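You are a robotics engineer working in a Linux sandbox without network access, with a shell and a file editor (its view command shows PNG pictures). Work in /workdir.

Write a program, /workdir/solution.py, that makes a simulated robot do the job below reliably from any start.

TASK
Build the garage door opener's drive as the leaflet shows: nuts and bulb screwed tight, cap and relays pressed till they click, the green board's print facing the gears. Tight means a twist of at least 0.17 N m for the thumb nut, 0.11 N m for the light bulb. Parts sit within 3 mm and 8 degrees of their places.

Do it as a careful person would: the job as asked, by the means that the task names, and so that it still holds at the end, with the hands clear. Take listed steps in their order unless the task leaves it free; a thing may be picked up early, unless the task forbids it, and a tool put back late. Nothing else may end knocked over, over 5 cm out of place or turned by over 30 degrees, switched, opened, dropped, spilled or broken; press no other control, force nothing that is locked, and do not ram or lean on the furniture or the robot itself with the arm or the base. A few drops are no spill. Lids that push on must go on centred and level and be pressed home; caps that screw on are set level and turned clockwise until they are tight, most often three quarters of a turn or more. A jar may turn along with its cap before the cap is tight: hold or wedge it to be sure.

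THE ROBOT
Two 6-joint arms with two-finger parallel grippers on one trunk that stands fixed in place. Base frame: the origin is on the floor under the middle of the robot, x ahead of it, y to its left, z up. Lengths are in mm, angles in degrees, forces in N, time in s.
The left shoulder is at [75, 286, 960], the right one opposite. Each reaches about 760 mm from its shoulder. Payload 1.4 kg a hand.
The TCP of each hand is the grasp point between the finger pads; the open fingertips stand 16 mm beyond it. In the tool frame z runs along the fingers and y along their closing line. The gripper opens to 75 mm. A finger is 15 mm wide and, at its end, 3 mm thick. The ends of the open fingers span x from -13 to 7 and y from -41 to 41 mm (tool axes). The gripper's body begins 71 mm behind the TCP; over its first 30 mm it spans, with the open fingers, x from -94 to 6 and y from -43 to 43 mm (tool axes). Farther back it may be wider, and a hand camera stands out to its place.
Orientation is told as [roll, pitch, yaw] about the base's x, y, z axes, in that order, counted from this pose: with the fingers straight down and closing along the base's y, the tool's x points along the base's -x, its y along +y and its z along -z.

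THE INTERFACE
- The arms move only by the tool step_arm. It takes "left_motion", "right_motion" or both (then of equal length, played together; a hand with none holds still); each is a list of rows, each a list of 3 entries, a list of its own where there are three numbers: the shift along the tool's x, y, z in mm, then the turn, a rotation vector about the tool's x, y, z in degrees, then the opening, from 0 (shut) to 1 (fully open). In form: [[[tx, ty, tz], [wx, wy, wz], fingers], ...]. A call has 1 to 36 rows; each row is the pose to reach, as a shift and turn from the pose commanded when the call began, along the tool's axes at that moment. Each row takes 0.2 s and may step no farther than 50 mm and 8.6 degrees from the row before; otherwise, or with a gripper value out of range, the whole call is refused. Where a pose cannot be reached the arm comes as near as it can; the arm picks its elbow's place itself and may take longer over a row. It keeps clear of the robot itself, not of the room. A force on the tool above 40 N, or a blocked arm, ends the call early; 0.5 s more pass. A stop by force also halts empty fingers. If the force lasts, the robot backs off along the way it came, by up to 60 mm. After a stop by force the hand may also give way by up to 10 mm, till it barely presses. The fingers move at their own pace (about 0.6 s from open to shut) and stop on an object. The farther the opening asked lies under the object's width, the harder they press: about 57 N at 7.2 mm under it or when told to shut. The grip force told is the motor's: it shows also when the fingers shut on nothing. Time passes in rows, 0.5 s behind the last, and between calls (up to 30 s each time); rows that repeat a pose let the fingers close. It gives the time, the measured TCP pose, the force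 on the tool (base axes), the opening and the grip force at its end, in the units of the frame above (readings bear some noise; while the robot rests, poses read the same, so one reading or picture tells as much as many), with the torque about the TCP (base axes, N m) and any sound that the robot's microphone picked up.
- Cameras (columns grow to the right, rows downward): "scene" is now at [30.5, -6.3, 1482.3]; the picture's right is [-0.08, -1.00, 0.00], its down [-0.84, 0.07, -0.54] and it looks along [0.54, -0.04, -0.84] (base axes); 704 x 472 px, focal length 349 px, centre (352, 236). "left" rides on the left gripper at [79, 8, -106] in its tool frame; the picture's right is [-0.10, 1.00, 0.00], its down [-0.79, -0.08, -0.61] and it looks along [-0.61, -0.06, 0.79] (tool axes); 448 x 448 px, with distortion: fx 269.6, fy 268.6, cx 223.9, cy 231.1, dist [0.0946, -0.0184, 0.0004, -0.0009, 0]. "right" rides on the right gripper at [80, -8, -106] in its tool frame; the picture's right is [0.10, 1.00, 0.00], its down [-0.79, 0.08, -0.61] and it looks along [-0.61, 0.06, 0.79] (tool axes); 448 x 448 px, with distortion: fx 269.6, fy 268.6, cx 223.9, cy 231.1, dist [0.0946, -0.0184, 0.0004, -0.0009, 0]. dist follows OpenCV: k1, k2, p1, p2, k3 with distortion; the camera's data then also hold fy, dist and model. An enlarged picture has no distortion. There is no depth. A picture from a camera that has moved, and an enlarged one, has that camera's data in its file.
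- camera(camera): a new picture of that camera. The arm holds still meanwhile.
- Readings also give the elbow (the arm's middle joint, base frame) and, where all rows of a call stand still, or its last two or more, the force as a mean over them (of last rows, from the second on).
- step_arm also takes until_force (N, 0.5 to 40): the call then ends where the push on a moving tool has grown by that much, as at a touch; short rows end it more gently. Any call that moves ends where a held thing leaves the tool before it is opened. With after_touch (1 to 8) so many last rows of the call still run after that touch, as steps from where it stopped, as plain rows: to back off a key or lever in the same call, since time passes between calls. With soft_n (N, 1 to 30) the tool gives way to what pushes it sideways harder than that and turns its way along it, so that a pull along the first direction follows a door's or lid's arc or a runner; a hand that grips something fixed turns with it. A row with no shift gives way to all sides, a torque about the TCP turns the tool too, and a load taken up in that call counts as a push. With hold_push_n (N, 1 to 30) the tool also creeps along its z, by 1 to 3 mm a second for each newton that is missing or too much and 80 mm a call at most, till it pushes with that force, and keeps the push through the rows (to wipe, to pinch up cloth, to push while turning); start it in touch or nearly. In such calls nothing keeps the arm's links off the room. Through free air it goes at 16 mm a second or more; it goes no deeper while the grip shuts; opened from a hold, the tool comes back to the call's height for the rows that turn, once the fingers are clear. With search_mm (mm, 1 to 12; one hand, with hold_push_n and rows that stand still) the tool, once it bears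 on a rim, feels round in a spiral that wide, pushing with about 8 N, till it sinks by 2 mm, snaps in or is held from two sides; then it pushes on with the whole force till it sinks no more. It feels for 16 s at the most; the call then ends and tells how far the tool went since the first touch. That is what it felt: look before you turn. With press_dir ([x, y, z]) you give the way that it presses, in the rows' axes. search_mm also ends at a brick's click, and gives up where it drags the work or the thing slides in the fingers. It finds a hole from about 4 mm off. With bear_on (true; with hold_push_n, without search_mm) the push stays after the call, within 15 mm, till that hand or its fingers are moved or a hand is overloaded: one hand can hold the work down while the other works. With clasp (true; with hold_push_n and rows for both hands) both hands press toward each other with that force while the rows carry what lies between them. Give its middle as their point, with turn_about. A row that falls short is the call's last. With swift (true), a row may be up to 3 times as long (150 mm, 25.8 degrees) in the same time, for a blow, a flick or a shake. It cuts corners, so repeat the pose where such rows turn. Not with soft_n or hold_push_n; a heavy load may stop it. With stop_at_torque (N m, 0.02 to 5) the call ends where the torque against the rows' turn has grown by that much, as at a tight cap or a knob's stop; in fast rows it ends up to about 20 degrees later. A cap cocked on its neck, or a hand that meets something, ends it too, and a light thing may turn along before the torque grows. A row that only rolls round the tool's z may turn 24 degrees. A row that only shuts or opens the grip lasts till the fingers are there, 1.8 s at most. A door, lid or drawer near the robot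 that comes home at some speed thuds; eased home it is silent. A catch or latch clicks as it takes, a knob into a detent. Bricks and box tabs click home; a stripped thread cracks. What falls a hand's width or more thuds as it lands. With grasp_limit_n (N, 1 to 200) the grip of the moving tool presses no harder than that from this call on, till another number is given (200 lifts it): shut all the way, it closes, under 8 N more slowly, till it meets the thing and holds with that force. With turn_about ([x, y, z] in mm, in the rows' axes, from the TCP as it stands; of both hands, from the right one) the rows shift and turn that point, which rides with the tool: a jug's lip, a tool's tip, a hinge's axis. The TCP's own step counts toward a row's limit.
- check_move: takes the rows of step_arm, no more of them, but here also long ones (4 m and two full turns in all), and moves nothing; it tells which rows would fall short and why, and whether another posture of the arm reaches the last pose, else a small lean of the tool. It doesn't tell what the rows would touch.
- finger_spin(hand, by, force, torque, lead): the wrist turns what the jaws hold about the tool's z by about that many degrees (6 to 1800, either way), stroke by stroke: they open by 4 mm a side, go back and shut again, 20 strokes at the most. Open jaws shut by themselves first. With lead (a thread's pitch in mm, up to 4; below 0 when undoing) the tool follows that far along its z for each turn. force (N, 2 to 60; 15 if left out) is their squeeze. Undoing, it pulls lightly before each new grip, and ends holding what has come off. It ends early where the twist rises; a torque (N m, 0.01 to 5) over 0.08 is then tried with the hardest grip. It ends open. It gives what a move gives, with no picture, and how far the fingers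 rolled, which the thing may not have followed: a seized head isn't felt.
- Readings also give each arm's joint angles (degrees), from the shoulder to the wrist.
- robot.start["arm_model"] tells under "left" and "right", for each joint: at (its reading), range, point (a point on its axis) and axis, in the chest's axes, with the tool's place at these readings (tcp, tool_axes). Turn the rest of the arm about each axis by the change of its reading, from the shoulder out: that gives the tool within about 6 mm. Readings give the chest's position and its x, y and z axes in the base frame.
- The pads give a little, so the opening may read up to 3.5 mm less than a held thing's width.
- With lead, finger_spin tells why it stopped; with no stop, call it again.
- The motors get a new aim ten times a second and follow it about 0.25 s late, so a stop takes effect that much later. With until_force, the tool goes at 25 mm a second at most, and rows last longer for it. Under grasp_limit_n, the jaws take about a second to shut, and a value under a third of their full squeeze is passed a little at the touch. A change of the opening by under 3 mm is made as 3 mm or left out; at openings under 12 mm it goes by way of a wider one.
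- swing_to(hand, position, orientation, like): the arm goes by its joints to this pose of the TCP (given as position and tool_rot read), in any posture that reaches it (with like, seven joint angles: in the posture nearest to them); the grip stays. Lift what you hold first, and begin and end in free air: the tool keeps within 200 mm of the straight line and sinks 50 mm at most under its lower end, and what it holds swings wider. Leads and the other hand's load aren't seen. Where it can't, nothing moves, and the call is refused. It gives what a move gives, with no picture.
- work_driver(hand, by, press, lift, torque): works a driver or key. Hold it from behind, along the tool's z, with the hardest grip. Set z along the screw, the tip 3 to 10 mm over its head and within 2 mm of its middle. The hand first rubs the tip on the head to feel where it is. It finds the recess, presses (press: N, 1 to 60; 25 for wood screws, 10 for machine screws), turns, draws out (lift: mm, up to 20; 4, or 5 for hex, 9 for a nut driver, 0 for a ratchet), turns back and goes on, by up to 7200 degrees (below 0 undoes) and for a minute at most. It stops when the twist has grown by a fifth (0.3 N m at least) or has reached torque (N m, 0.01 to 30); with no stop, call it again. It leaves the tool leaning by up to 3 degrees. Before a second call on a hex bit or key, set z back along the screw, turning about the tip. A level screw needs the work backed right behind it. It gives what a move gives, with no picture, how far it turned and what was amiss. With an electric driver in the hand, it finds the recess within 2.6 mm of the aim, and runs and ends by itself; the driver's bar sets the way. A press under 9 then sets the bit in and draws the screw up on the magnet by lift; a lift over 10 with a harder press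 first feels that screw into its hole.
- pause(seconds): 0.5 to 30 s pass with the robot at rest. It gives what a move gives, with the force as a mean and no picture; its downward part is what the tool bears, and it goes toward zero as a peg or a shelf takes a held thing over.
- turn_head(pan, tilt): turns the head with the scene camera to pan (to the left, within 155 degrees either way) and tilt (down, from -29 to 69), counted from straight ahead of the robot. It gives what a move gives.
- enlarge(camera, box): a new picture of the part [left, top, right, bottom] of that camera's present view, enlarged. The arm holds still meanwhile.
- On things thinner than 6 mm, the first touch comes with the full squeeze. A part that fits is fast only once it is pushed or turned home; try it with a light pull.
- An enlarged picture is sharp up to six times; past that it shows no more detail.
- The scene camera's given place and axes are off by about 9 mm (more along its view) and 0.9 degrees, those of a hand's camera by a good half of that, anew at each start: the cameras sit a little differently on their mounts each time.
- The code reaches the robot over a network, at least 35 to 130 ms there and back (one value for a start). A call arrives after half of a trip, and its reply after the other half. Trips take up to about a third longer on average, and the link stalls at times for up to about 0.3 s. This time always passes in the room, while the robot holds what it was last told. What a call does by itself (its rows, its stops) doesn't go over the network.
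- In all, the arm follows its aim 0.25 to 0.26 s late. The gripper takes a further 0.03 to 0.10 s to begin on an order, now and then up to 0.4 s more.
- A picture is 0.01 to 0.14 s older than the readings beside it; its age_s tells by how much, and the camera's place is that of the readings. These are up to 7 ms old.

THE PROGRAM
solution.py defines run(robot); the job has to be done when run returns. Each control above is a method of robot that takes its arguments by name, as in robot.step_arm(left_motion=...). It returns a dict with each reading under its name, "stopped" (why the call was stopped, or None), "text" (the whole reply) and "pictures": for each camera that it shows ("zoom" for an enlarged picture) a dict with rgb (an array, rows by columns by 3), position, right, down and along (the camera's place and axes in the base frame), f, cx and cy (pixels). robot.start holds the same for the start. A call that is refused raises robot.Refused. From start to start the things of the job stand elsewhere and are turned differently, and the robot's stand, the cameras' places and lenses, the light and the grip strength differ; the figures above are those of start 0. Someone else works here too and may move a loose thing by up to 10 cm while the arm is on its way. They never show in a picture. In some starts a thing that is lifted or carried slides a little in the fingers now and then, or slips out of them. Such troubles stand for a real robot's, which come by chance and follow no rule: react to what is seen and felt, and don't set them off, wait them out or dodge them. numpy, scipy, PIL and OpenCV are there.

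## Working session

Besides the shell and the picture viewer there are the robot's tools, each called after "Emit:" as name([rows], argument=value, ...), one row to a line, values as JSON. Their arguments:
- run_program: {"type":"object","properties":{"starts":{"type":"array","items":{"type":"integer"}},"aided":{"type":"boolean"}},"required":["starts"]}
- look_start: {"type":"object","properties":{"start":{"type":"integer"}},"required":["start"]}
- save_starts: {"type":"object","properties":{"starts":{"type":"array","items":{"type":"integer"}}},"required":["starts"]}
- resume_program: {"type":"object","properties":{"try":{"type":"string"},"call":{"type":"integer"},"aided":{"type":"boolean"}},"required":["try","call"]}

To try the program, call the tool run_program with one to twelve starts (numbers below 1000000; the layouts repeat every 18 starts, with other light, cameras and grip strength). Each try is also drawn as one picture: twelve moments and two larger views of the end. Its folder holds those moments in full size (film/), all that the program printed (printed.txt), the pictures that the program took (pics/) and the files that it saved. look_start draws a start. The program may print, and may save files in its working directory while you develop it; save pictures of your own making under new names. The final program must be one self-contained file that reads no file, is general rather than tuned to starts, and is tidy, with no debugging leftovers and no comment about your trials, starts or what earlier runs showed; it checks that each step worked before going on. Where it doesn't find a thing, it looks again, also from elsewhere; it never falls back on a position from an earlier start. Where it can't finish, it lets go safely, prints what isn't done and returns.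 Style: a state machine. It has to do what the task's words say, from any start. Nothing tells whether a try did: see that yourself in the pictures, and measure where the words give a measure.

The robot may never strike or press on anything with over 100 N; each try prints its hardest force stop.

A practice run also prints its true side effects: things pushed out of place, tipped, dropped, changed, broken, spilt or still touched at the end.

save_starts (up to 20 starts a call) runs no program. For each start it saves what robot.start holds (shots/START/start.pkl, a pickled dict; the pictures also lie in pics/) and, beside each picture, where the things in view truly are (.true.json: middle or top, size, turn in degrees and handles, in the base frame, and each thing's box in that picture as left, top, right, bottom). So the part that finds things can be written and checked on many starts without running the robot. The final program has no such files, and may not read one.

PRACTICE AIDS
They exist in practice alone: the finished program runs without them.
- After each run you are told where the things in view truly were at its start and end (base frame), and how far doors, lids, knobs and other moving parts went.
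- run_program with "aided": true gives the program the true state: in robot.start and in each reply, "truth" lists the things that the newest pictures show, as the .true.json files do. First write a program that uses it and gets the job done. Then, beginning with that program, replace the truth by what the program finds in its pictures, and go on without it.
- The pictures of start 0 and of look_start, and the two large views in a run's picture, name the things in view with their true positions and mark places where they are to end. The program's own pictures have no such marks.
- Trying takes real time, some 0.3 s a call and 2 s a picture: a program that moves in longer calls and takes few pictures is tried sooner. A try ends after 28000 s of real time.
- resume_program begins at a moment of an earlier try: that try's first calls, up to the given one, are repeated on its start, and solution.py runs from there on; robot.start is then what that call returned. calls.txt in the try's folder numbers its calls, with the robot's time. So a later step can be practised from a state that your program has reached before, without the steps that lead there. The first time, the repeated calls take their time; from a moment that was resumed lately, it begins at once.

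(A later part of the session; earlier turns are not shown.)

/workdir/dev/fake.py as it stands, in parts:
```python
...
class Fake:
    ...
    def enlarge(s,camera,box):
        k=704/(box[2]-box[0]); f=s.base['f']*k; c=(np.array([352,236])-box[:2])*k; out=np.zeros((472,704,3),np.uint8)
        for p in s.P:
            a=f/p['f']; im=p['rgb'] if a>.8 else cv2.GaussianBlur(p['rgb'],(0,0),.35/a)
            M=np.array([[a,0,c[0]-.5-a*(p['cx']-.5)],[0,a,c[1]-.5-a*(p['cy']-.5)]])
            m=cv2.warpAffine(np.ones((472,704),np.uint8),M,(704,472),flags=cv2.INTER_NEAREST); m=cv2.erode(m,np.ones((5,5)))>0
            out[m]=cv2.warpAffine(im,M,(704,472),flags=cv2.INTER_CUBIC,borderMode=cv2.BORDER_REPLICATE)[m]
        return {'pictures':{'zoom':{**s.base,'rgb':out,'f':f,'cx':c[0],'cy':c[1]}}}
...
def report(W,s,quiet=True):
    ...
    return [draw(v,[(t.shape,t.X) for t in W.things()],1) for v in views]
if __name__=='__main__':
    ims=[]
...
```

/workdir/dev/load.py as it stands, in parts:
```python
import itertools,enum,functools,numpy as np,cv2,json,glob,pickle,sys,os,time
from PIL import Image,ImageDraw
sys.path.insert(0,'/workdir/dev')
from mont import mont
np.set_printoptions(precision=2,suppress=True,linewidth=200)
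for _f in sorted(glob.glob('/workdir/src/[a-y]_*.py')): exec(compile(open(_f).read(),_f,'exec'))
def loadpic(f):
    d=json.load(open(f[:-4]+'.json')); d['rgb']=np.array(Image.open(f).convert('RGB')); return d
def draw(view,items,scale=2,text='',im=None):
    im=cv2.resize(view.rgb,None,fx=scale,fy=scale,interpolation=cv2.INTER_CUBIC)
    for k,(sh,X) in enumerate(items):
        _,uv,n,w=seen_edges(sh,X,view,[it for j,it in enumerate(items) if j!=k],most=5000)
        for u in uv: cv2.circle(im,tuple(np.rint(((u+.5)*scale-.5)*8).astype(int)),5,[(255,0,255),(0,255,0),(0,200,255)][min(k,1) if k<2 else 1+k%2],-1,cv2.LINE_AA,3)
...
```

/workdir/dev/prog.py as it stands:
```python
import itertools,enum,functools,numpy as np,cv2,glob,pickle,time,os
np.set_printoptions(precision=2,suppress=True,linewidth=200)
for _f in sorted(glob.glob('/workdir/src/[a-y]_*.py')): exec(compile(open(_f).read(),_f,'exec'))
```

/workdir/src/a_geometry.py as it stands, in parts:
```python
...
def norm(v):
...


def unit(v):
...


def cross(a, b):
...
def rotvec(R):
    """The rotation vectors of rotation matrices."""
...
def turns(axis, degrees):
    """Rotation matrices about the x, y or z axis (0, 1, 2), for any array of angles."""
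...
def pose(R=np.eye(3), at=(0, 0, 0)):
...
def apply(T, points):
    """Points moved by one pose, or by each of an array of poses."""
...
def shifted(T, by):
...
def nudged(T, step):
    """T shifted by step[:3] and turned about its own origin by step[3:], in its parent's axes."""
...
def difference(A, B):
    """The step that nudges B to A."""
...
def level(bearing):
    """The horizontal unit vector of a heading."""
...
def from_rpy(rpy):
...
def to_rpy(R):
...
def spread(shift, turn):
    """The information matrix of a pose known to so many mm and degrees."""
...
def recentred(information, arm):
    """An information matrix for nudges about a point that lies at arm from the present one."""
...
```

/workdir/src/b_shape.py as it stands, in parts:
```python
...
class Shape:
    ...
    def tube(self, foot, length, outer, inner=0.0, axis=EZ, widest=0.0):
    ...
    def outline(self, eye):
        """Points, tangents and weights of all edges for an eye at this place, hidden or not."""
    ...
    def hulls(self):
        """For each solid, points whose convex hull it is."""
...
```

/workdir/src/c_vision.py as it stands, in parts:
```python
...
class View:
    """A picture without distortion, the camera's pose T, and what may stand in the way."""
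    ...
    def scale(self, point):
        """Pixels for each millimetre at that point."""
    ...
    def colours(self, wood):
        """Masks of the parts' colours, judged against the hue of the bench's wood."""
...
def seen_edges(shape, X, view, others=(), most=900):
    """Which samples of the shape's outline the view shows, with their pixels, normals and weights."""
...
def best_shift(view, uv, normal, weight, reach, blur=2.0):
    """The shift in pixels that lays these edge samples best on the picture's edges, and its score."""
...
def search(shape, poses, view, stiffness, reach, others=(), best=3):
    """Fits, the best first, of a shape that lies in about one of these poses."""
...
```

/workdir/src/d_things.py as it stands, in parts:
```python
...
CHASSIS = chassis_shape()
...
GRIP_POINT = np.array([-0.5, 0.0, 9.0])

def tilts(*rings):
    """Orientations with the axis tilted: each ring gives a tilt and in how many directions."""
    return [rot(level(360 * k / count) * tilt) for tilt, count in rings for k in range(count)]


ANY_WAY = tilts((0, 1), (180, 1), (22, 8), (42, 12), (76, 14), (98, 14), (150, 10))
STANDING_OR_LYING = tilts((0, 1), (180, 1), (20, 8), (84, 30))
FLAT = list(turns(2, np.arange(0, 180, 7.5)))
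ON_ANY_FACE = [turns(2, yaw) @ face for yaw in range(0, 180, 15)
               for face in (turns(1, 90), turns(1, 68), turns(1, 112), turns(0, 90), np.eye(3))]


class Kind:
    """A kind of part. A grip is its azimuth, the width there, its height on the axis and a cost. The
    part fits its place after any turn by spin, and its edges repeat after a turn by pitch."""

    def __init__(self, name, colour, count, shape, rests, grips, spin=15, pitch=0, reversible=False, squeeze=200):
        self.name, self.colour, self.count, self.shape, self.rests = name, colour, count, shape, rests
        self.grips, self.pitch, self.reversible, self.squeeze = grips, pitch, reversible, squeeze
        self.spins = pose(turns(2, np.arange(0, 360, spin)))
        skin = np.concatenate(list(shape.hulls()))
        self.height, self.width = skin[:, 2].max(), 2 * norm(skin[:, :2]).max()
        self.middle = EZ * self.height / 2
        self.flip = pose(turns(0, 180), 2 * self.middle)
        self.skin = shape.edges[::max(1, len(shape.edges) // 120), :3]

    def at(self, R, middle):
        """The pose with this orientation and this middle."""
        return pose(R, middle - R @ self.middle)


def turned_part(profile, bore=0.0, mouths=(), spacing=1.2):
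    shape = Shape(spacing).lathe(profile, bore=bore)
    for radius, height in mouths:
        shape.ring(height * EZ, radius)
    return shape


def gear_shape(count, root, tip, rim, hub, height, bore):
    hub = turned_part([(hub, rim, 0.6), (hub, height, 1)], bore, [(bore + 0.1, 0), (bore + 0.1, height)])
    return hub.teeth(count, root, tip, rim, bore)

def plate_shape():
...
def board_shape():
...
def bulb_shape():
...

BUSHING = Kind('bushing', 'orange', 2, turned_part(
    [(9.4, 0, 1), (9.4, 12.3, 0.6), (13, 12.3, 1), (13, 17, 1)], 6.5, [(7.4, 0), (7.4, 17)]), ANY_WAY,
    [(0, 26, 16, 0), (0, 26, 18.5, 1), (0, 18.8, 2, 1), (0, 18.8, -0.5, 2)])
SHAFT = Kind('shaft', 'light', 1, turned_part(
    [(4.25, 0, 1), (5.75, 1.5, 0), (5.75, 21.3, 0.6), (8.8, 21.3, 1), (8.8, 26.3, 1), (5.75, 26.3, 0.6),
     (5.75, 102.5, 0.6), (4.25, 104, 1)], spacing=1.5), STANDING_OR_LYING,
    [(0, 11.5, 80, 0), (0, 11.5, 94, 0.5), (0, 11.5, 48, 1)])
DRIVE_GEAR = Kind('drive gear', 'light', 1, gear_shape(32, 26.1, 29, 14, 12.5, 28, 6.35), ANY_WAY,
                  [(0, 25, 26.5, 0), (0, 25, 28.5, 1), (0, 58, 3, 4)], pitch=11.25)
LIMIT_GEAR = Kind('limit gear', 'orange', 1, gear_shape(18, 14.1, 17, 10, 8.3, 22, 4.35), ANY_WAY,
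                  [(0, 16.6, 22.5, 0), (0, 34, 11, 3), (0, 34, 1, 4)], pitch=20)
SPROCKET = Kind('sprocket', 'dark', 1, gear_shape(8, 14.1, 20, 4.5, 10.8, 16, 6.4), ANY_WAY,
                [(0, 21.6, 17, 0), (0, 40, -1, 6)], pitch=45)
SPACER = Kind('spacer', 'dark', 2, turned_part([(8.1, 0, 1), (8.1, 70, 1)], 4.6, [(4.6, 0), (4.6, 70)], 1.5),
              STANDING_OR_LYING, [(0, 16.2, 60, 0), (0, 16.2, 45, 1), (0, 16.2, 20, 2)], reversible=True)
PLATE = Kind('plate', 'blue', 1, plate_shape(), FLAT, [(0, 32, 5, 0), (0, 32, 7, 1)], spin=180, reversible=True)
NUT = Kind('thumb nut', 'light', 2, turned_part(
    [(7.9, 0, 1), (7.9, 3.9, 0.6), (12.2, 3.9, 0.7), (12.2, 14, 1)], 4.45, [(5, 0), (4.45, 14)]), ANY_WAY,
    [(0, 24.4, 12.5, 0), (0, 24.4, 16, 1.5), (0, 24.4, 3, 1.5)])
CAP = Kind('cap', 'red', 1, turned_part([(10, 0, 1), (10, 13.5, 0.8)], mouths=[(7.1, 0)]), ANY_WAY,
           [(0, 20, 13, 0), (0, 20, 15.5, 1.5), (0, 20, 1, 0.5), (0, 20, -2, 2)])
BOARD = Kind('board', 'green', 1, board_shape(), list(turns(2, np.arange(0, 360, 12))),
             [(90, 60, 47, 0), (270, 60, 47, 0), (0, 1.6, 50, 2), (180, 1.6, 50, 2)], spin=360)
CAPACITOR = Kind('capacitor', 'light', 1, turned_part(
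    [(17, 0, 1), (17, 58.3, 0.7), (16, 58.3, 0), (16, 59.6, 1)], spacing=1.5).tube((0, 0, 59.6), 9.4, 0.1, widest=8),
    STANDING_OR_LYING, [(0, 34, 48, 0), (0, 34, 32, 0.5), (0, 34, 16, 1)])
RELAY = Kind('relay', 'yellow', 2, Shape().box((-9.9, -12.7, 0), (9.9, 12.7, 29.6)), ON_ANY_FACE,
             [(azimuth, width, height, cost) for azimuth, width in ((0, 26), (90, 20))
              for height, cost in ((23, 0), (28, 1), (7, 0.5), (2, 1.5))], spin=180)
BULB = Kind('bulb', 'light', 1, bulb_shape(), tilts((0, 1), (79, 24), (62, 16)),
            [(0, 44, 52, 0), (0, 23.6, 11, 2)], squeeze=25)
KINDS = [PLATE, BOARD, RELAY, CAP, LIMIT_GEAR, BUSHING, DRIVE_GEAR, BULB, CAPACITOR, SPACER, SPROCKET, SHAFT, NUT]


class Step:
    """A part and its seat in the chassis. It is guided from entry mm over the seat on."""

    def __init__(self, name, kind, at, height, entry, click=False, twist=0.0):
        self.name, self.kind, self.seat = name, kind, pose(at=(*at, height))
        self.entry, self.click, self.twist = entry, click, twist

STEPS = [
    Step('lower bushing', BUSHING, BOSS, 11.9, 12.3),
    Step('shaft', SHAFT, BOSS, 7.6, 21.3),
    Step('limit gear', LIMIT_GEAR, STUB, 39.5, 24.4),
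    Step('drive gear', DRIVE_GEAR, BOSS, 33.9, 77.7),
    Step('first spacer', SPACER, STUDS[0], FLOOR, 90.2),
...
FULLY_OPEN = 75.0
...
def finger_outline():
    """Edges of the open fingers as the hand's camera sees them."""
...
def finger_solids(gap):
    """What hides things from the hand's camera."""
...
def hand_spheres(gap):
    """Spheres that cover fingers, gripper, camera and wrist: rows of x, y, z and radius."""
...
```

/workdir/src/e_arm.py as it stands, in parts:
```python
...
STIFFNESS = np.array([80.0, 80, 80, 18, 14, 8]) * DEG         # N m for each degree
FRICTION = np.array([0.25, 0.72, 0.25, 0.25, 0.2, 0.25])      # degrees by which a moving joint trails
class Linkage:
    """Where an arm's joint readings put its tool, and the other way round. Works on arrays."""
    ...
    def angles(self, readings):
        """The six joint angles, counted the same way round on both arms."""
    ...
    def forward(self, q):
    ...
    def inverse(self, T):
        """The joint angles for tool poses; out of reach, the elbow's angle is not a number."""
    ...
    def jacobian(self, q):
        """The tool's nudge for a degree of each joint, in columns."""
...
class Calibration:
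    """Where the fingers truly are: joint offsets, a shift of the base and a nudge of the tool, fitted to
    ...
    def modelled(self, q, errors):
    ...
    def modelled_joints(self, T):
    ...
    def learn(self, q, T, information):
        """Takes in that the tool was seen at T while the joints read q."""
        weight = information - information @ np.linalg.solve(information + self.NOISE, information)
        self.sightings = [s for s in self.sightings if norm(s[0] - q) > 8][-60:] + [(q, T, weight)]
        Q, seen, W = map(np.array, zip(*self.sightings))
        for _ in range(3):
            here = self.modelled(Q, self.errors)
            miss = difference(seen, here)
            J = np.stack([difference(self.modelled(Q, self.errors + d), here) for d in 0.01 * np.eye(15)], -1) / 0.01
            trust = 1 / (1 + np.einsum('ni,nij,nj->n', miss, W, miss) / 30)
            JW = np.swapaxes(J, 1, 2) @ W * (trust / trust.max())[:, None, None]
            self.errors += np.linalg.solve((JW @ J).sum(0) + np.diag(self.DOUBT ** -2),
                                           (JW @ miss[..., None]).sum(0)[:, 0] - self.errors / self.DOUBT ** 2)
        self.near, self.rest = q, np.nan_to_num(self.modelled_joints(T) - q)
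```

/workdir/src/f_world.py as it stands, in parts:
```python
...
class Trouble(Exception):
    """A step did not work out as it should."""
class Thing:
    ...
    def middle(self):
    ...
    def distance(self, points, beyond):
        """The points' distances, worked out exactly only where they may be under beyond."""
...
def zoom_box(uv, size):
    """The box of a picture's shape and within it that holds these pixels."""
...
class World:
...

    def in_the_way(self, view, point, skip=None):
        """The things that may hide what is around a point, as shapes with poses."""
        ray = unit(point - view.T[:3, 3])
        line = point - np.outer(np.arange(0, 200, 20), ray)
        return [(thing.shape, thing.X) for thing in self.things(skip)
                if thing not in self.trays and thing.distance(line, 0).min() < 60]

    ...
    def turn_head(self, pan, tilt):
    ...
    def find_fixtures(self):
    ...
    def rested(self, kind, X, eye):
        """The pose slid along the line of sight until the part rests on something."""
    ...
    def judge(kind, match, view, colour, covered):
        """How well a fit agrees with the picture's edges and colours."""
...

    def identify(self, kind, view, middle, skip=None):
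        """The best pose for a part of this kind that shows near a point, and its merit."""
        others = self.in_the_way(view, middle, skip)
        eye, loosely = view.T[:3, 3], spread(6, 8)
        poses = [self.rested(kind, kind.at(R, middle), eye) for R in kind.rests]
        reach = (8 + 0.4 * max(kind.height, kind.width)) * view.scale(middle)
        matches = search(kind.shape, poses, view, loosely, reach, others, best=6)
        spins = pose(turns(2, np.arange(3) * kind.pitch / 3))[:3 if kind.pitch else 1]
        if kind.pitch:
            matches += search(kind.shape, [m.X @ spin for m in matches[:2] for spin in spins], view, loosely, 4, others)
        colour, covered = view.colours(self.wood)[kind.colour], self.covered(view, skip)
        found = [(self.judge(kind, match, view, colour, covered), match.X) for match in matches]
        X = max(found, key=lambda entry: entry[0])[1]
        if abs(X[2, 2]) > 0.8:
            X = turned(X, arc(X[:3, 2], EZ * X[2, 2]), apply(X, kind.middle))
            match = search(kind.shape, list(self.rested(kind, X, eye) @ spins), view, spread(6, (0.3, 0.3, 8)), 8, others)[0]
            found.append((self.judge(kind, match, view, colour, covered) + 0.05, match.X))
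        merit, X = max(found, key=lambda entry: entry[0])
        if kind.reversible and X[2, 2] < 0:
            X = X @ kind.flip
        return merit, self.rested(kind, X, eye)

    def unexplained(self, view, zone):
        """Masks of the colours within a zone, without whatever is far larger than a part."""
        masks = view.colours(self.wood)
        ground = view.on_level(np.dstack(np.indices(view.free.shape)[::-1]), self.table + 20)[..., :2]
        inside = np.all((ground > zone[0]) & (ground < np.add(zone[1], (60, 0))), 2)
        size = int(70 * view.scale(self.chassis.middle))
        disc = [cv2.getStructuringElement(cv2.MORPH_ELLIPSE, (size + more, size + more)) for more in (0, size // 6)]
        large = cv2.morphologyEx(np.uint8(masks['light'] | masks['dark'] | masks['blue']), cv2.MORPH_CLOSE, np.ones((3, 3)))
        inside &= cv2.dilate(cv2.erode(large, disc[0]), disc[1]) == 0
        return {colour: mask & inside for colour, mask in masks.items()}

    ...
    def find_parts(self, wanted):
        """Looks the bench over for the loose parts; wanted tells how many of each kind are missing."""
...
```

```bash
cd /workdir; python - <<'E'
s=open('src/d_things.py').read()
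a=s.index("def tilts"); b=s.index("def turned_part")
s=s[:a]+'''def tilts(*rings):
    """Orientations with the axis tilted: each ring gives a tilt and in how many directions."""
    return [rot(level(360 * k / count) * tilt) for tilt, count in rings for k in range(count)]


def yawed(step, span, *faces):
    return [turns(2, yaw) @ face for yaw in np.arange(0, span, step) for face in faces or [np.eye(3)]]


EITHER_END = tilts((0, 1), (180, 1))
LEANING = tilts((24, 8), (44, 12), (70, 12), (110, 12), (150, 10))


class Kind:
    """A kind of part. It may rest on a flat surface or lean on something. A grip is its azimuth, the width
    there, its height on the axis and a cost. The part fits its place after any turn by spin, and its
    edges repeat after a turn by pitch."""

    def __init__(self, name, colour, count, shape, grips, rests=EITHER_END, leans=LEANING, spin=15, pitch=0,
                 reversible=False, squeeze=200):
        self.name, self.colour, self.count, self.shape, self.grips = name, colour, count, shape, grips
        self.rests, self.leans, self.pitch, self.reversible, self.squeeze = rests, leans, pitch, reversible, squeeze
        self.round = spin < 90
        self.spins = pose(turns(2, np.arange(0, 360, spin)))
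        skin = np.concatenate(list(shape.hulls()))
        self.height, self.width = skin[:, 2].max(), 2 * norm(skin[:, :2]).max()
        self.middle = EZ * self.height / 2
        self.flip = pose(turns(0, 180), 2 * self.middle)
        self.skin = shape.edges[::max(1, len(shape.edges) // 120), :3]

    def at(self, R, middle):
        """The pose with this orientation and this middle."""
        return pose(R, middle - R @ self.middle)


'''+s[b:]
a=s.index("BUSHING = Kind"); b=s.index("KINDS = ")
s=s[:a]+'''BUSHING = Kind(
    'bushing', 'orange', 2,
    turned_part([(9.4, 0, 1), (9.4, 12.3, 0.6), (13, 12.3, 1), (13, 17, 1)], 6.5, [(7.4, 0), (7.4, 17)]),
    [(0, 26, 16, 0), (0, 26, 18.5, 1), (0, 18.8, 2, 1), (0, 18.8, -0.5, 2)], EITHER_END + tilts((74, 18)))
SHAFT = Kind(
    'shaft', 'light', 1,
    turned_part([(4.25, 0, 1), (5.75, 1.5, 0), (5.75, 21.3, 0.6), (8.8, 21.3, 1), (8.8, 26.3, 1), (5.75, 26.3, 0.6),
                 (5.75, 102.5, 0.6), (4.25, 104, 1)], spacing=1.5),
    [(0, 11.5, 80, 0), (0, 11.5, 94, 0.5), (0, 11.5, 48, 1)], tilts((0, 1), (92, 36)), tilts((6, 4), (82, 24)))
DRIVE_GEAR = Kind(
    'drive gear', 'light', 1, gear_shape(32, 26.1, 29, 14, 12.5, 28, 6.35),
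    [(0, 25, 26.5, 0), (0, 25, 28.5, 1), (0, 58, 3, 4)], leans=tilts((19, 12), (90, 12), (145, 12)), pitch=11.25)
LIMIT_GEAR = Kind(
    'limit gear', 'orange', 1, gear_shape(18, 14.1, 17, 10, 8.3, 22, 4.35),
    [(0, 16.6, 22.5, 0), (0, 34, 11, 3), (0, 34, 1, 4)], pitch=20)
SPROCKET = Kind(
    'sprocket', 'dark', 1, gear_shape(8, 14.1, 20, 4.5, 10.8, 16, 6.4), [(0, 21.6, 17, 0), (0, 40, -1, 6)], pitch=45)
SPACER = Kind(
    'spacer', 'dark', 2, turned_part([(8.1, 0, 1), (8.1, 70, 1)], 4.6, [(4.6, 0), (4.6, 70)], 1.5),
    [(0, 16.2, 60, 0), (0, 16.2, 45, 1), (0, 16.2, 20, 2)], tilts((0, 1), (90, 30)), tilts((78, 24)), reversible=True)
PLATE = Kind(
    'plate', 'blue', 1, plate_shape(), [(0, 32, 5, 0), (0, 32, 7, 1)], yawed(7.5, 180), yawed(15, 360, turns(1, 7)),
    spin=180, reversible=True)
NUT = Kind(
    'thumb nut', 'light', 2,
    turned_part([(7.9, 0, 1), (7.9, 3.9, 0.6), (12.2, 3.9, 0.7), (12.2, 14, 1)], 4.45, [(5, 0), (4.45, 14)]),
    [(0, 24.4, 12.5, 0), (0, 24.4, 16, 1.5), (0, 24.4, 3, 1.5)], EITHER_END + tilts((90, 18)))
CAP = Kind(
    'cap', 'red', 1, turned_part([(10, 0, 1), (10, 13.5, 0.8)], mouths=[(7.1, 0)]),
    [(0, 20, 13, 0), (0, 20, 15.5, 1.5), (0, 20, 1, 0.5), (0, 20, -2, 2)], EITHER_END + tilts((90, 18)))
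BOARD = Kind(
    'board', 'green', 1, board_shape(), [(90, 60, 47, 0), (270, 60, 47, 0), (0, 1.6, 50, 2), (180, 1.6, 50, 2)],
    yawed(12, 360), yawed(20, 360, turns(0, -90)), spin=360)
CAPACITOR = Kind(
    'capacitor', 'light', 1,
    turned_part([(17, 0, 1), (17, 58.3, 0.7), (16, 58.3, 0), (16, 59.6, 1)], spacing=1.5).tube((0, 0, 59.6), 9.4, 0.1, widest=8),
    [(0, 34, 48, 0), (0, 34, 32, 0.5), (0, 34, 16, 1)], tilts((0, 1), (90, 30)), tilts((20, 8), (74, 20), (106, 20)))
RELAY = Kind(
    'relay', 'yellow', 2, Shape().box((-9.9, -12.7, 0), (9.9, 12.7, 29.6)),
    [(azimuth, width, height, cost) for azimuth, width in ((0, 26), (90, 20))
     for height, cost in ((23, 0), (28, 1), (7, 0.5), (2, 1.5))],
    yawed(15, 180, turns(1, 90), turns(0, 90), np.eye(3)),
    yawed(20, 360, turns(1, 66), turns(0, 25) @ turns(1, 90)), spin=180)
BULB = Kind(
    'bulb', 'light', 1, bulb_shape(), [(0, 44, 52, 0), (0, 23.6, 11, 2)], tilts((0, 1), (79, 30)),
    tilts((10, 5), (66, 16), (92, 16)), squeeze=25)
'''+s[b:]
open('src/d_things.py','w').write(s)
s=open('src/f_world.py').read()
a=s.index("    def identify"); b=s.index("    def unexplained")
s=s[:a]+'''    def identify(self, kind, view, middle, skip=None):
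        """The best pose for a part of this kind that shows near a point, and its merit."""
        others, eye, covered = self.in_the_way(view, middle, skip), view.T[:3, 3], self.covered(view, skip)
        colour = view.colours(self.wood)[kind.colour]
        reach = (8 + 0.4 * max(kind.height, kind.width)) * view.scale(middle)
        found = []
        for orientations, tilt, bonus in ((kind.rests, 0.1, 0.05), (kind.leans, 8, 0)):
            poses = [self.rested(kind, kind.at(R, middle), eye) for R in orientations]
            for match in kind.sightings(poses, view, spread(6, (tilt, tilt, 10)), reach, others):
                found.append((self.judge(kind, match, view, colour, covered) + bonus, match.X))
        merit, X = max(found, key=lambda entry: entry[0])
        return merit, self.rested(kind, kind.right_way_up(X), eye)

'''+s[b:]
open('src/f_world.py','w').write(s)
s=open('src/d_things.py').read()
s=s.replace('''        return pose(R, middle - R @ self.middle)
''','''        return pose(R, middle - R @ self.middle)

    def right_way_up(self, X):
        return X @ self.flip if self.reversible and X[2, 2] < 0 else X

    def sightings(self, poses, view, stiffness, reach, others):
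        """Like search, also trying the teeth at other turns."""
        matches = search(self.shape, poses, view, stiffness, reach, others, best=4)
        if self.pitch:
            poses = [match.X @ pose(turns(2, self.pitch * k / 4)) for match in matches[:2] for k in range(4)]
            matches += search(self.shape, poses, view, stiffness, 4, others)
        return sorted(matches, key=lambda match: -match.score)
''')
open('src/d_things.py','w').write(s)
s=open('src/e_arm.py').read()
s=s.replace("""        self.near, self.rest = q, np.nan_to_num(self.modelled_joints(T) - q)""",
"""        here = self.modelled(q, self.errors)
        local = np.linalg.solve(information + self.NOISE, information @ difference(T, here))
        self.near, self.rest = q, np.nan_to_num(self.modelled_joints(nudged(here, local)) - q)""")
open('src/e_arm.py','w').write(s)
E
cat > src/g_hand.py <<'E'
# ---------------------------------------------------------------------------------------------
# A hand: it moves by joint aims that make up for friction, and pushes by aiming past its place
# ---------------------------------------------------------------------------------------------
class Hand:
    ROW_SHIFT, ROW_TURN, ROWS = 46.0, 8.0, 36

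    def __init__(self, robot, side):
        self.robot, self.side = robot, side
        self.linkage = Linkage(robot.start, side)
        self.calibration = Calibration(self.linkage)
        self.opening, self.squeeze = 1.0, 200
        self.sag = np.zeros(6)
        self.sounds = ''
        self.note(robot.start)
        self.aim = None
        self.lens = robot.start['pictures'][side]
        self.mount = inv(self.read_pose) @ View(self.lens).T
        outward = 1 if side == 'left' else -1
        self.home = pose(aim(40 * outward, 0), (190, 510 * outward, 960))

    def note(self, reply):
        self.reply = reply
        self.read_pose = pose(from_rpy(reply[self.side + '_tool_rot']), reply[self.side + '_position'])
        q = self.linkage.angles(reply[self.side + '_joint angles'])
        miss = difference(self.read_pose, self.linkage.forward(q))
        self.q = q + np.clip(np.linalg.lstsq(self.linkage.jacobian(q), miss, rcond=1e-4)[0], -0.5, 0.5)
        self.gap = reply[self.side + '_finger_gap']
        self.sounds += ' '.join(line for line in reply['text'].splitlines() if 'sound' in line or 'heard' in line)

    @property
    def tool(self):
        return self.calibration.tool(self.q)

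    def joints(self, T):
        return self.calibration.joints(T)

    # Moving

    def swing(self, T):
        """Goes by the robot's own means to a pose as the joints read it, which makes the aim known."""
        self.note(self.robot.swing_to(hand=self.side, position=T[:3, 3].tolist(),
                                      orientation=[float(a) for a in to_rpy(T[:3, :3])]))
        self.aim = self.linkage.inverse(T)

    def play(self, aims, **options):
        """Sends joint aims as rows, with more rows between them where a step would be too long."""
        if self.aim is None:
            self.swing(self.read_pose)
        aims = np.r_[[self.aim], aims]
        poses = self.linkage.forward(aims)
        steps = difference(poses[1:], poses[:-1])
        parts = np.ceil(np.maximum(norm(steps[:, :3]) / self.ROW_SHIFT, norm(steps[:, 3:]) / self.ROW_TURN) + 1e-6)
        aims = np.concatenate([np.linspace(a, b, int(n) + 1)[1:] for a, b, n in zip(aims, aims[1:], parts)])
        for batch in np.array_split(aims, (len(aims) - 1) // self.ROWS + 1):
            relative = inv(self.linkage.forward(self.aim)) @ self.linkage.forward(batch)
            rows = [[T[:3, 3].tolist(), rotvec(T).tolist(), self.opening] for T in relative]
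            self.note(self.robot.step_arm(**{self.side + '_motion': rows}, **options))
            self.aim = batch[-1]
            if self.reply['stopped']:
                self.aim = None
                raise Trouble(f'the {self.side} arm was stopped: {self.reply["stopped"]}')

    def trail(self, path):
        """The aims that drag the sticky joints along a path of joint angles."""
        lead = np.zeros(6) if self.aim is None else np.clip(self.aim - self.q - self.sag, -FRICTION, FRICTION)
        aims = []
        for q, step in zip(path, np.diff(np.r_[[self.q], path], axis=0)):
            lead = np.clip(lead + 4 * step, -FRICTION, FRICTION)
            aims.append(q + lead + self.sag)
        return np.array(aims)

    def paced(self, path, pace):
        """One posture for each row along a path, starting and ending gently; pace is mm a row at most."""
        path = np.r_[[self.q], path]
        poses = self.linkage.forward(path)
        steps = difference(poses[1:], poses[:-1])
        way = np.r_[0, np.cumsum(np.maximum(norm(steps[:, :3]), norm(steps[:, 3:]) * 5.5) + 1e-6)]
        speed = np.ones(int(way[-1] / pace) + 4)
        speed = np.minimum(speed, np.minimum(np.arange(len(speed)) + 1, np.arange(len(speed), 0, -1) * 0.7 - 0.4) / 3)
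        done = np.cumsum(speed) / speed.sum() * way[-1]
        return np.stack([np.interp(done, way, column) for column in path.T], -1)

    def follow(self, path, pace=38):
        if not np.isfinite(path).all():
            raise Trouble(f'the {self.side} arm cannot reach that far')
        self.play(self.trail(self.paced(path, pace)))

    def line(self, T, start=None):
        """The postures along the straight way to a pose."""
        start = self.tool if start is None else start
        return self.joints(np.array([nudged(start, t * difference(T, start)) for t in np.linspace(0, 1, 9)[1:]]))

    def glide(self, T, pace=20):
        """Goes straight to a pose in free air, and learns from where it comes to rest."""
        path = self.line(T)
        self.follow(path, pace)
        self.sag = np.clip(self.sag + 0.3 * (path[-1] - self.q), -1, 1)

    def settle(self, T, within=0.9):
        """Corrects the joints that have stuck short of a pose."""
        goal = self.joints(T)
        if norm(difference(T, self.tool)[:3]) > within and np.isfinite(goal).all():
            miss = goal - self.q
            pulling = np.sign(miss) == np.sign(self.aim - self.q - self.sag)
            aims = np.where(pulling, self.aim + miss, goal + self.sag + np.sign(miss) * FRICTION)
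            self.play([np.where(abs(miss) > 0.1, aims, self.aim)])

    def pushing(self, q, point, force, torque=(0, 0, 0)):
        """How far the aim must lie past the posture q to exert a force at a point, and a torque."""
        J = self.linkage.jacobian(q)
        torque = np.add(torque, cross(point - self.calibration.tool(q)[:3, 3], force) / 1000)
        return (J[:3].T @ np.asarray(force, float) / 1000 / DEG + J[3:].T @ torque) / STIFFNESS

    # The fingers

    def set_gap(self, gap, **options):
        self.opening = float(np.clip(gap / FULLY_OPEN, 0, 1))
        if self.aim is None:
            self.swing(self.read_pose)
        self.play([self.aim], **options)

    def grip(self, squeeze):
        options = {} if squeeze == self.squeeze else dict(grasp_limit_n=squeeze)
        self.squeeze = squeeze
        self.set_gap(0, **options)

    def spheres(self):
        return hand_spheres(self.gap)

    # The camera

    def look(self, point=None, radius=0.0):
        """A picture of all the camera sees, or of so much around a point. The fingers are masked."""
        size = np.array(self.lens['rgb'].shape[1::-1])
        box = [0, 0, *map(int, size)]
        if point is not None:
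            local = apply(inv(self.tool @ self.mount), point + radius * np.r_[np.eye(3), -np.eye(3)])
            uv = local[:, :2] / np.maximum(local[:, 2:], 20)
            square = np.minimum(np.sum(uv ** 2, 1, keepdims=True), 1.5)
            k1, k2 = self.lens['dist'][:2] if 'dist' in self.lens else (0, 0)
            box = zoom_box(uv * (1 + k1 * square + k2 * square ** 2) * self.lens['f'] + (self.lens['cx'], self.lens['cy']), size)
        view = View(self.robot.enlarge(camera=self.side, box=box)['pictures']['zoom'], steady=False)
        view.T = self.tool @ self.mount
        return view

    def in_the_way(self):
        return [(finger_solids(self.gap), self.tool)]

    def find_fingers(self):
        """Learns how the camera sits on the hand, from the open fingers' outline."""
        view = self.look()
        match = search(finger_outline(), [self.tool], view, spread(6, 0.6), 50, slide=True)[0]
        print(self.side, 'fingers', round(match.score, 2), difference(inv(match.X) @ view.T, self.mount))
        if match.score > 0.65:
            self.mount = inv(match.X) @ view.T
        return match.score > 0.65

    def take_bearings(self, world, doubt=4.0):
        """Learns from the chassis where the hand truly is; tells how far off it was, or None."""
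        view, chassis = self.look(), world.chassis.X
        others = self.in_the_way() + [(thing.shape, thing.X) for thing in [*world.placed.values(), *world.loose]]
        others += [(self.held.shape, self.tool @ self.held.X)] if self.held else []
        match = search(CHASSIS, [chassis], view, spread(doubt, doubt / 4), 3 * doubt, others)[0]
        match = fit(CHASSIS, match.X, [view], match.X, spread(doubt, doubt / 4), (5, 3, 3), others)
        before = self.tool
        seen = chassis @ inv(match.X) @ before
        print(self.side, 'bearings', round(match.score, 2), int(match.count), difference(seen, before))
        if match.score < 0.45 or match.count < 100:
            return None
        self.calibration.learn(self.q, seen, recentred(match.information, before[:3, 3] - match.X[:3, 3]))
        return norm(difference(seen, before)[:3])
E
python - <<'E'
s=open('/workdir/src/g_hand.py').read()
s=s.replace("        self.sounds = ''\n","        self.sounds, self.held = '', None\n").replace(", 50, slide=True)[0]",", 50)[0]")
s=s.replace("""        view = self.look()
        match = search(finger_outline(), [self.tool], view, spread(6, 0.6), 50)[0]
""","""        view, shape = self.look(), finger_outline()
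        _, uv, normal, weight = seen_edges(shape, self.tool, view)
        shift = best_shift(view, uv, normal, weight, 55)[0]
        X = shifted(self.tool, view.T[:3, :2] @ shift / view.scale(self.tool[:3, 3]))
        match = fit(shape, X, [view], X, spread(6, 0.5), (20, 14, 10, 7, 5, 3))
""")
open('/workdir/src/g_hand.py','w').write(s)
E
cat > src/h_plan.py <<'E'
# ---------------------------------------------------------------------------------------------
# Planning: which hand takes a part how, whether it must change hands, and the ways between
# ---------------------------------------------------------------------------------------------
NEVER = 1e3
HOVER = 65.0          # over a part before it is taken
ABOVE_ENTRY = 22.0    # over the place where a part enters its seat
SHORT_OF_SEAT = (0.0, 2.0, 4.0)


def slack_cost(slack):
    return np.where(slack < 2.5, NEVER, np.maximum(0, 16 - slack) ** 2 / 40)


def clearance_cost(clearance):
    return np.where(clearance < 1.0, NEVER, np.maximum(0, 8 - clearance) ** 2 / 8)


def load_spheres(kind, X):
    """Small spheres on the skin of a part whose pose in the hand is X."""
    points = apply(X, kind.skin[::3])
    return np.c_[points, np.ones(len(points))]


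class Grips:
    """All the ways to hold a kind of part. G holds the tool's poses in the part's frame, by family and spin."""

    def __init__(self, kind):
        families = []
        for (azimuth, width, height, cost), lean in itertools.product(kind.grips, range(-170, 181, 10)):
            for roll in (0, -18, 18, -36, 36) if kind is BULB and width > 40 else (0,):
                G = pose(aim(azimuth, lean, roll), height * EZ) @ pose(at=-GRIP_POINT)
                spheres = hand_spheres(width + 3)
                gaps = kind.shape.distance(apply(G, spheres[:, :3])) - spheres[:, 3]
                if gaps.min() > 0.2:
                    families.append((G, width, cost + abs(roll) / 15, lean))
        G, self.width, self.cost, self.lean = map(np.array, zip(*families))
        self.G = kind.spins @ G[:, None]


grips_of = functools.lru_cache(None)(Grips)


def pose_costs(world, hand, poses, spheres, lifts, skip=None):
    """What it costs to bring the tool down to each pose from so much higher up."""
    flat = poses.reshape(-1, 4, 4)
    cost = np.zeros(len(flat))
    for lift in (0, max(lifts)):
        live = cost < NEVER
        cost[live] = np.maximum(cost[live], slack_cost(hand.linkage.slack(hand.joints(shifted(flat[live], lift * EZ)))))
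    clearance = np.full(len(flat), 99.0)
    for lift in lifts:
        live = (cost < NEVER) & (clearance > 0)
        if live.any():
            clearance[live] = np.minimum(clearance[live], world.clearance(shifted(flat[live], lift * EZ), spheres, skip, 8))
    return (cost + clearance_cost(clearance)).reshape(poses.shape[:-2])


def seating(world, hand, step, G, width):
    """For tool poses in the part's frame: the cost of seating the part so, and how short it is let go."""
    poses, spheres = world.seat(step) @ G, hand_spheres(width + 6)
    lifts = (0, step.entry / 2, step.entry + ABOVE_ENTRY)
    costs = [pose_costs(world, hand, shifted(poses, short * EZ), spheres, lifts) + 1.2 * short
             for short in (SHORT_OF_SEAT[:1] if step.click else SHORT_OF_SEAT)]
    lean = np.arccos(np.clip(-G[..., 2, 2], -1, 1)) / DEG
    return np.min(costs, 0) + (lean / 35) ** 2 + (G[..., 2, 0] > 0.1), np.take(SHORT_OF_SEAT, np.argmin(costs, 0))


def family_costs(world, hand, step):
    """For each family of grips, the least cost of seating the part with it."""
    grips = grips_of(step.kind)
    costs = np.full(len(grips.G), NEVER)
    for width in set(grips.width):
        some = (grips.width == width) & (abs(grips.lean) <= 80)
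        if some.any():
            costs[some] = seating(world, hand, step, grips.G[some], width)[0].min(1)
    return costs + grips.cost


MEETINGS = np.array([pose(aim(bearing, lean, roll), (x, y, 990)) @ pose(at=-GRIP_POINT)
                     for x, y in ((400, 0), (470, 0), (380, 90), (380, -90))
                     for bearing in range(-120, 121, 20) for lean in range(-10, 111, 20) for roll in range(-60, 61, 20)])
Handover = collections.namedtuple('Handover', 'cost giving G width')


def plan_handover(kind, giver, taker, held, width, worth):
    """Where the giver, whose pose in the part's frame is held, offers the part, and how the taker grips it.
    The worth of each family of grips is what it costs the taker to go on with it."""
    grips, best = grips_of(kind), Handover(NEVER, None, None, None)
    meetings = MEETINGS[giver.linkage.slack(giver.joints(MEETINGS)) > 8]
    giving = slack_cost(np.minimum(*(giver.linkage.slack(giver.joints(meetings @ pose(at=-back * EZ))) for back in (0, 50))))
    mine = hand_spheres(width + 3)
    mine[:, :3] = apply(held, mine[:, :3])
    options = []
    for family in np.argsort(worth)[:40]:
        if worth[family] < NEVER:
            theirs = hand_spheres(grips.width[family] + 7)
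            points = apply(grips.G[family], theirs[:, :3]).reshape(-1, 3)
            gaps = (scipy.spatial.distance.cdist(points, mine[:, :3]) - mine[:, 3]).min(1).reshape(-1, len(theirs))
            costs = clearance_cost((gaps - theirs[:, 3]).min(1)) + worth[family]
            options += [(cost, family, G) for cost, G in zip(costs, grips.G[family]) if cost < NEVER]
    for cost, family, G in sorted(options, key=lambda option: option[0])[:60]:
        if cost > best.cost:
            break
        taking = meetings @ inv(held) @ G
        slack = taker.linkage.slack(taker.joints(taking))
        live = slack > 3
        slack[live] = np.minimum(slack[live], taker.linkage.slack(taker.joints(taking[live] @ pose(at=-HOVER * EZ))))
        costs = cost + giving + slack_cost(slack - 3) + taking[:, 2, 2] + (meetings[:, 2, 2] + 1)
        if costs.min() < best.cost:
            best = Handover(costs.min(), meetings[np.argmin(costs)], G, grips.width[family])
    return best


class Plan:
    """What each hand can do toward one step."""

    def __init__(self, world, hands, step):
        self.world, self.hands, self.step, self.grips = world, hands, step, grips_of(step.kind)
        self.seating = {hand: family_costs(world, hand, step) for hand in hands}
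        self.passing = 30 + self.grips.cost + (180 - abs(self.grips.lean)) / 30 + self.grips.G[:, 0, 2, 3] / 20

    def other(self, hand):
        return self.hands[self.hands[0] is hand]

    def handover(self, giver, held, width):
        taker = self.other(giver)
        direct = plan_handover(self.step.kind, giver, taker, held, width, self.seating[taker])
        if direct.cost < 25 or self.seating[giver].min() >= NEVER:
            return direct
        return min(direct, plan_handover(self.step.kind, giver, taker, held, width, self.passing), key=lambda h: h.cost)

    def pick_costs(self, hand, thing):
        """By family and spin, the cost of taking the part and the gap to open the fingers to."""
        costs, gaps = np.full(self.grips.G.shape[:2], NEVER), np.zeros(self.grips.G.shape[:2])
        for width, (room, cost) in itertools.product(set(self.grips.width), ((14, 0), (8, 1.5))):
            some, gap = self.grips.width == width, min(max(width + room, 16), FULLY_OPEN)
            poses = thing.X @ self.grips.G[some]
            found = pose_costs(self.world, hand, poses, hand_spheres(gap), (0, 25, HOVER), thing) + cost
            found += (np.arccos(np.clip(-poses[..., 2, 2], -1, 1)) / DEG / 45) ** 2
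            gaps[some] = np.where(found < costs[some], gap, gaps[some])
            costs[some] = np.minimum(found, costs[some])
        return costs, gaps

    def pick(self, thing, hands, near=None):
        """The best way to take a part: cost, hand, pose in the part's frame, width and gap. If a tool pose
        is given, grips that lie near it are preferred."""
        options = []
        for hand in hands:
            costs, gaps = self.pick_costs(hand, thing)
            if near is not None:
                costs = costs + norm(difference(thing.X @ self.grips.G, near)[..., 3:]) / 15
            for family, spin in enumerate(np.argmin(costs, 1)):
                if costs[family, spin] < NEVER:
                    options.append(Pick(costs[family, spin], hand, family, self.grips.G[family, spin],
                                        self.grips.width[family], gaps[family, spin]))
        direct = [option._replace(cost=option.cost + self.seating[option.hand][option.family]) for option in options]
        best = min(direct, key=lambda option: option.cost, default=Pick(NEVER, *[None] * 5))
        for option in sorted(options, key=lambda option: option.cost + self.passing[option.family])[:10]:
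            cost = option.cost + self.grips.cost[option.family] + 12
            if cost < best.cost:
                cost += self.handover(option.hand, option.G, option.width).cost
                best = min(best, option._replace(cost=cost), key=lambda option: option.cost)
        return best


Pick = collections.namedtuple('Pick', 'cost hand family G width gap')


def route(world, hand, T, bystander=None):
    """Postures that take the hand, and what it holds, to a pose without coming near anything."""
    spheres = np.r_[hand.spheres(), load_spheres(hand.held.kind, hand.held.X)] if hand.held else hand.spheres()
    start, goal = hand.tool, hand.joints(T)
    if not np.isfinite(goal).all():
        raise Trouble(f'the {hand.side} arm cannot reach that far')

    def room(path):
        poses = hand.calibration.tool(path)
        found = world.clearance(poses, spheres, enough=30).min()
        if bystander:
            theirs = bystander.spheres()
            gaps = scipy.spatial.distance.cdist(apply(poses, spheres[:, :3]).reshape(-1, 3), apply(bystander.tool, theirs[:, :3]))
            found = min(found, ((gaps - theirs[:, 3]).min(1) - np.tile(spheres[:, 3], len(poses))).min())
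        return found

    def raised(end, rise):
        inward = unit((hand.linkage.base - end[:3, 3]) * (1, 1, 0))
        poses = shifted(end, max(0, min(rise, world.table + 110 + rise - end[2, 3])) * EZ + np.outer(np.arange(0, 200, 20), inward))
        return poses[np.argmax(hand.linkage.slack(hand.joints(poses)) > 2)]

    wanted, best = min(25, room(np.array([hand.q, goal])) - 2), (-NEVER, None)
    for first, last in sorted(itertools.product((0, 40, 90, 150), repeat=2), key=sum):
        up, down = hand.line(raised(start, first)), hand.line(T, raised(T, last))
        path = np.r_[up, np.linspace(up[-1], hand.joints(raised(T, last)), 24), down]
        if np.isfinite(path).all():
            best = max(best, (room(path), path), key=lambda entry: entry[0])
            if best[0] >= wanted:
                break
    if best[0] < min(wanted, 4):
        raise Trouble(f'the {hand.side} hand finds no free way')
    return best[1]
E
python - <<'E'
s=open('/workdir/src/f_world.py').read()
s=s.replace('''    def in_the_way(self, view''','''    def seat(self, step):
        return self.chassis.X @ step.seat

    def in_the_way(self, view''')
open('/workdir/src/f_world.py','w').write(s)
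E
sed -i 's/^import itertools,enum,/import collections,scipy.spatial.distance,itertools,enum,/' dev/load.py dev/prog.py
cd dev; cat > plans.py <<'E'
from fake import *
class R: pass
def hands(s):
    r=R(); r.start=pickle.load(open(f'/workdir/shots/{s}/start.pkl','rb')); return [Hand(r,'left'),Hand(r,'right')]
def world(run):
    f=f'/tmp/W_{run}.pkl'; W=World(Fake(run)); W.turn_head(0,57); W.find_fixtures()
    if os.path.exists(f): W.loose=[Thing(KINDS[k].shape,X,KINDS[k]) for k,X in pickle.load(open(f,'rb'))]
    else: W.find_parts({k:k.count for k in KINDS}); pickle.dump([(KINDS.index(t.kind),t.X) for t in W.loose],open(f,'wb')); report(W,int(run.split('start')[1]))
    return W
if __name__=='__main__':
  for run in sys.argv[1:]:
    W=world(run); H=hands(int(run.split('start')[1])%18); out=[]; t=time.process_time()
    for st in STEPS:
        P=Plan(W,H,st); c=[(P.pick(t,H),t) for t in W.loose if t.kind is st.kind]
        if c:
            p,th=min(c,key=lambda a:a[0].cost); W.loose.remove(th)
            if p.cost<NEVER: out.append(f"{st.name[-7:]}:{p.hand.side[0]}{P.grips.lean[p.family]}{'' if P.seating[p.hand][p.family]<NEVER else 'H'}={p.cost:.0f}")
            else: out.append(f"{st.name}:NEVER(seat {P.seating[H[0]].min():.0f},{P.seating[H[1]].min():.0f} pick {[int(P.pick_costs(h,th)[0].min()) for h in H]})")
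        W.placed[st]=Thing(st.kind.shape,W.seat(st),st.kind)
    print(run,round(time.process_time()-t),' '.join(out))
E
export OMP_NUM_THREADS=1; (python plans.py 008_start{1,4,0,2} > /tmp/o1 2>&1 &  python plans.py 008_start{3,5,6,7,8} > /tmp/o2 2>&1; wait); cat /tmp/o1 /tmp/o2 | sed 's/spacer? \[[^]]*\] t0;*//g'
```

```text
1 17 chassis [ -1.7  -0.7 -12.9   0.4] capacitor d[-2. -9. -2.] t107/75;  
008_start1 12 bushing:l0=6 shaft:l30=1 it gear:l20=1 ve gear:l0=0  spacer:l20=1  spacer:l20=1 plate:l0=0 bushing:l180H=28 umb nut:l20=2 umb nut:r40=9 procket:l30=1 cap:l40=4 board:NEVER(seat 0,1000 pick [1000, 0]) pacitor:r-80H=13 t relay:r-90H=17 d relay:r90H=19 bulb:r120H=13
    capacitor [0.32 0.47 0.35 0.79 0.46 0.78 0.36]
4 17 chassis [-5.1 -8.6  4.3  0.2] relay? [ 490. -196.  760.] t88; bushing d[-3. -6. 11.] t74/74; bulb? [ 660. -243.  759.] t79
008_start4 11 bushing:l0=6 shaft:l30=1 it gear:l0=0 ve gear:l10=0  spacer:l20=1  spacer:l20=1 plate:l0=0 bushing:l40=14 umb nut:l10=3 umb nut:r30=3 procket:r40=1 cap:r40=4 board:NEVER(seat 0,1000 pick [1000, 0]) pacitor:r30=1 t relay:r-90H=17 d relay:r130H=18 bulb:r-70H=16
0 17 chassis [-1.9  4.6 -4.9  0.5] bulb? [ 666. -431.  758.] t79;  shaft d[ 8.  4. -1.] t6/0
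008_start0 10 bushing:l20=6 shaft:l20=1 it gear:l0=0 ve gear:l30=1  spacer:l30=1  spacer:l30=1 plate:NEVER(seat 1000,1 pick [0, 1000]) bushing:l-20=13 umb nut:r40=4 umb nut:r20=2 procket:r30=1 cap:r30=3 board:r-10H=49 pacitor:r20=1 t relay:r50=9 d relay:r-90H=18 bulb:r130H=15
    capacitor [0.26 0.78 0.77 0.39 0.4  0.5  0.49 0.62 0.44 0.3 ]
2 17 chassis [ 7.2  4.5 -1.9 -0.4] board d[ 7. -1. -2.] t0/1; relay? [ 577. -381.  760.] t90; cap d[-8.  3. 13.] t180/180; bulb? [ 617. -434.  788.] t8; capacitor d[-5.  4. 10.] t0/0; shaft d[ 5.  4. -1.] t7/0
008_start2 9 bushing:l30=7 shaft:l30=1 it gear:l20=1 ve gear:l30=2  spacer:l30=2  spacer:l40=2 plate:l-30=6 bushing:l170H=27 umb nut:r30=3 umb nut:r80=9 procket:r30=1 cap:r160H=15 board:NEVER(seat 1000,2 pick [1000, 0]) pacitor:r40=2 t relay:r50=9 d relay:r90H=24 bulb:r40=3
    capacitor [0.42 0.33 0.83 0.39 0.82 0.38 0.39 0.39]
3 17 chassis [-12.8   3.6 -14.5  -0.9] relay? [ 507. -183.  756.] t75; cap d[-1. -1. -0.] t11/0; bulb? [ 708. -384.  758.] t79; shaft d[ 6.  4. -1.] t7/0
008_start3 10 bushing:l20=6 shaft:l20=1 it gear:l0=0 ve gear:l30=1  spacer:l30=1  spacer:l30=1 plate:l30=2 bushing:l20=12 umb nut:r40=4 umb nut:r20=2 procket:r30=1 cap:r30=2 board:NEVER(seat 2,2 pick [1000, 0]) pacitor:r20=1 t relay:r-80H=17 second relay:NEVER(seat 2,0 pick [1000, 1000]) bulb:r-80H=20
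5 17 chassis [13.9 -1.9  2.3  0.5] relay? [ 546. -326.  759.] t90; cap d[-3.  0. -1.] t11/0; bulb? [ 618. -483.  788.] t9; shaft d[ 9.  2. -1.] t6/0
008_start5 9 bushing:r20=6 shaft:l40=2 it gear:l30=1 ve gear:l40=2  spacer:l40=2  spacer:l50=3 plate:NEVER(seat 3,1 pick [0, 1000]) bushing:l-20H=44 umb nut:r30=3 umb nut:r-20=3 procket:r20=0 cap:r20=1 board:NEVER(seat 1000,1 pick [1000, 0]) pacitor:r50=3 t relay:r-90H=22 d relay:r-90H=29 bulb:r40=3
6 17 chassis [ 8.5  3.3 -6.4 -0.7] board d[ 7. -1. -1.] t0/1; drive gear d[-11.  -3.  -1.] t180/0; bulb? [ 746. -355.  759.] t79; 
008_start6 9 bushing:l20=7 shaft:l30=1 it gear:l20=1 ve gear:l170H=18  spacer:l30=1  spacer:l40=2 plate:l40=4 bushing:l30=13 umb nut:l20=3 umb nut:r30=3 procket:r30=2 cap:r30=3 board:NEVER(seat 1000,1000 pick [1000, 0]) pacitor:r130H=16 t relay:r130H=19 d relay:r-80H=21 bulb:NEVER(seat 1,7 pick [1000, 1000])
7 17 chassis [ 0.5 -7.1 -7.5 -0.6] board d[ 8. -2. -3.] t0/1; relay? [ 431. -327.  760.] t88; relay d[ 5. -3. -4.] t90/90; cap d[ 3. -1. -2.] t11/0; bulb? [ 619. -484.  786.] t8; shaft d[ 5.  4. -2.] t7/0
008_start7 9 bushing:r20=6 shaft:l30=2 it gear:l20=1 ve gear:l40=2  spacer:l40=2  spacer:l40=2 plate:NEVER(seat 1000,0 pick [0, 1000]) bushing:r30=13 umb nut:r20=2 umb nut:r0=2 procket:r20=1 cap:r20=2 board:NEVER(seat 1000,0 pick [1000, 0]) pacitor:r40=2 t relay:r-90H=18 d relay:r-90H=19 bulb:r40=2
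8 17 chassis [ 9.5 -7.1  5.6 -0.6] board d[ 6. -2. -2.] t0/1; relay? [ 428. -359.  761.] t88; bulb? [ 617. -436.  787.] t0; shaft d[ 7.  4. -2.] t6/0
008_start8 10 bushing:l30=7 shaft:l30=1 it gear:l20=0 ve gear:l30=1  spacer:l30=1  spacer:l40=2 plate:l40=4 bushing:r30=17 umb nut:r30=3 umb nut:r20=2 procket:r20=1 cap:r20=2 board:NEVER(seat 1000,1 pick [1000, 0]) pacitor:r130H=16 t relay:r50=10 second relay:NEVER(seat 3,0 pick [1000, 1000]) bulb:r40=2
```

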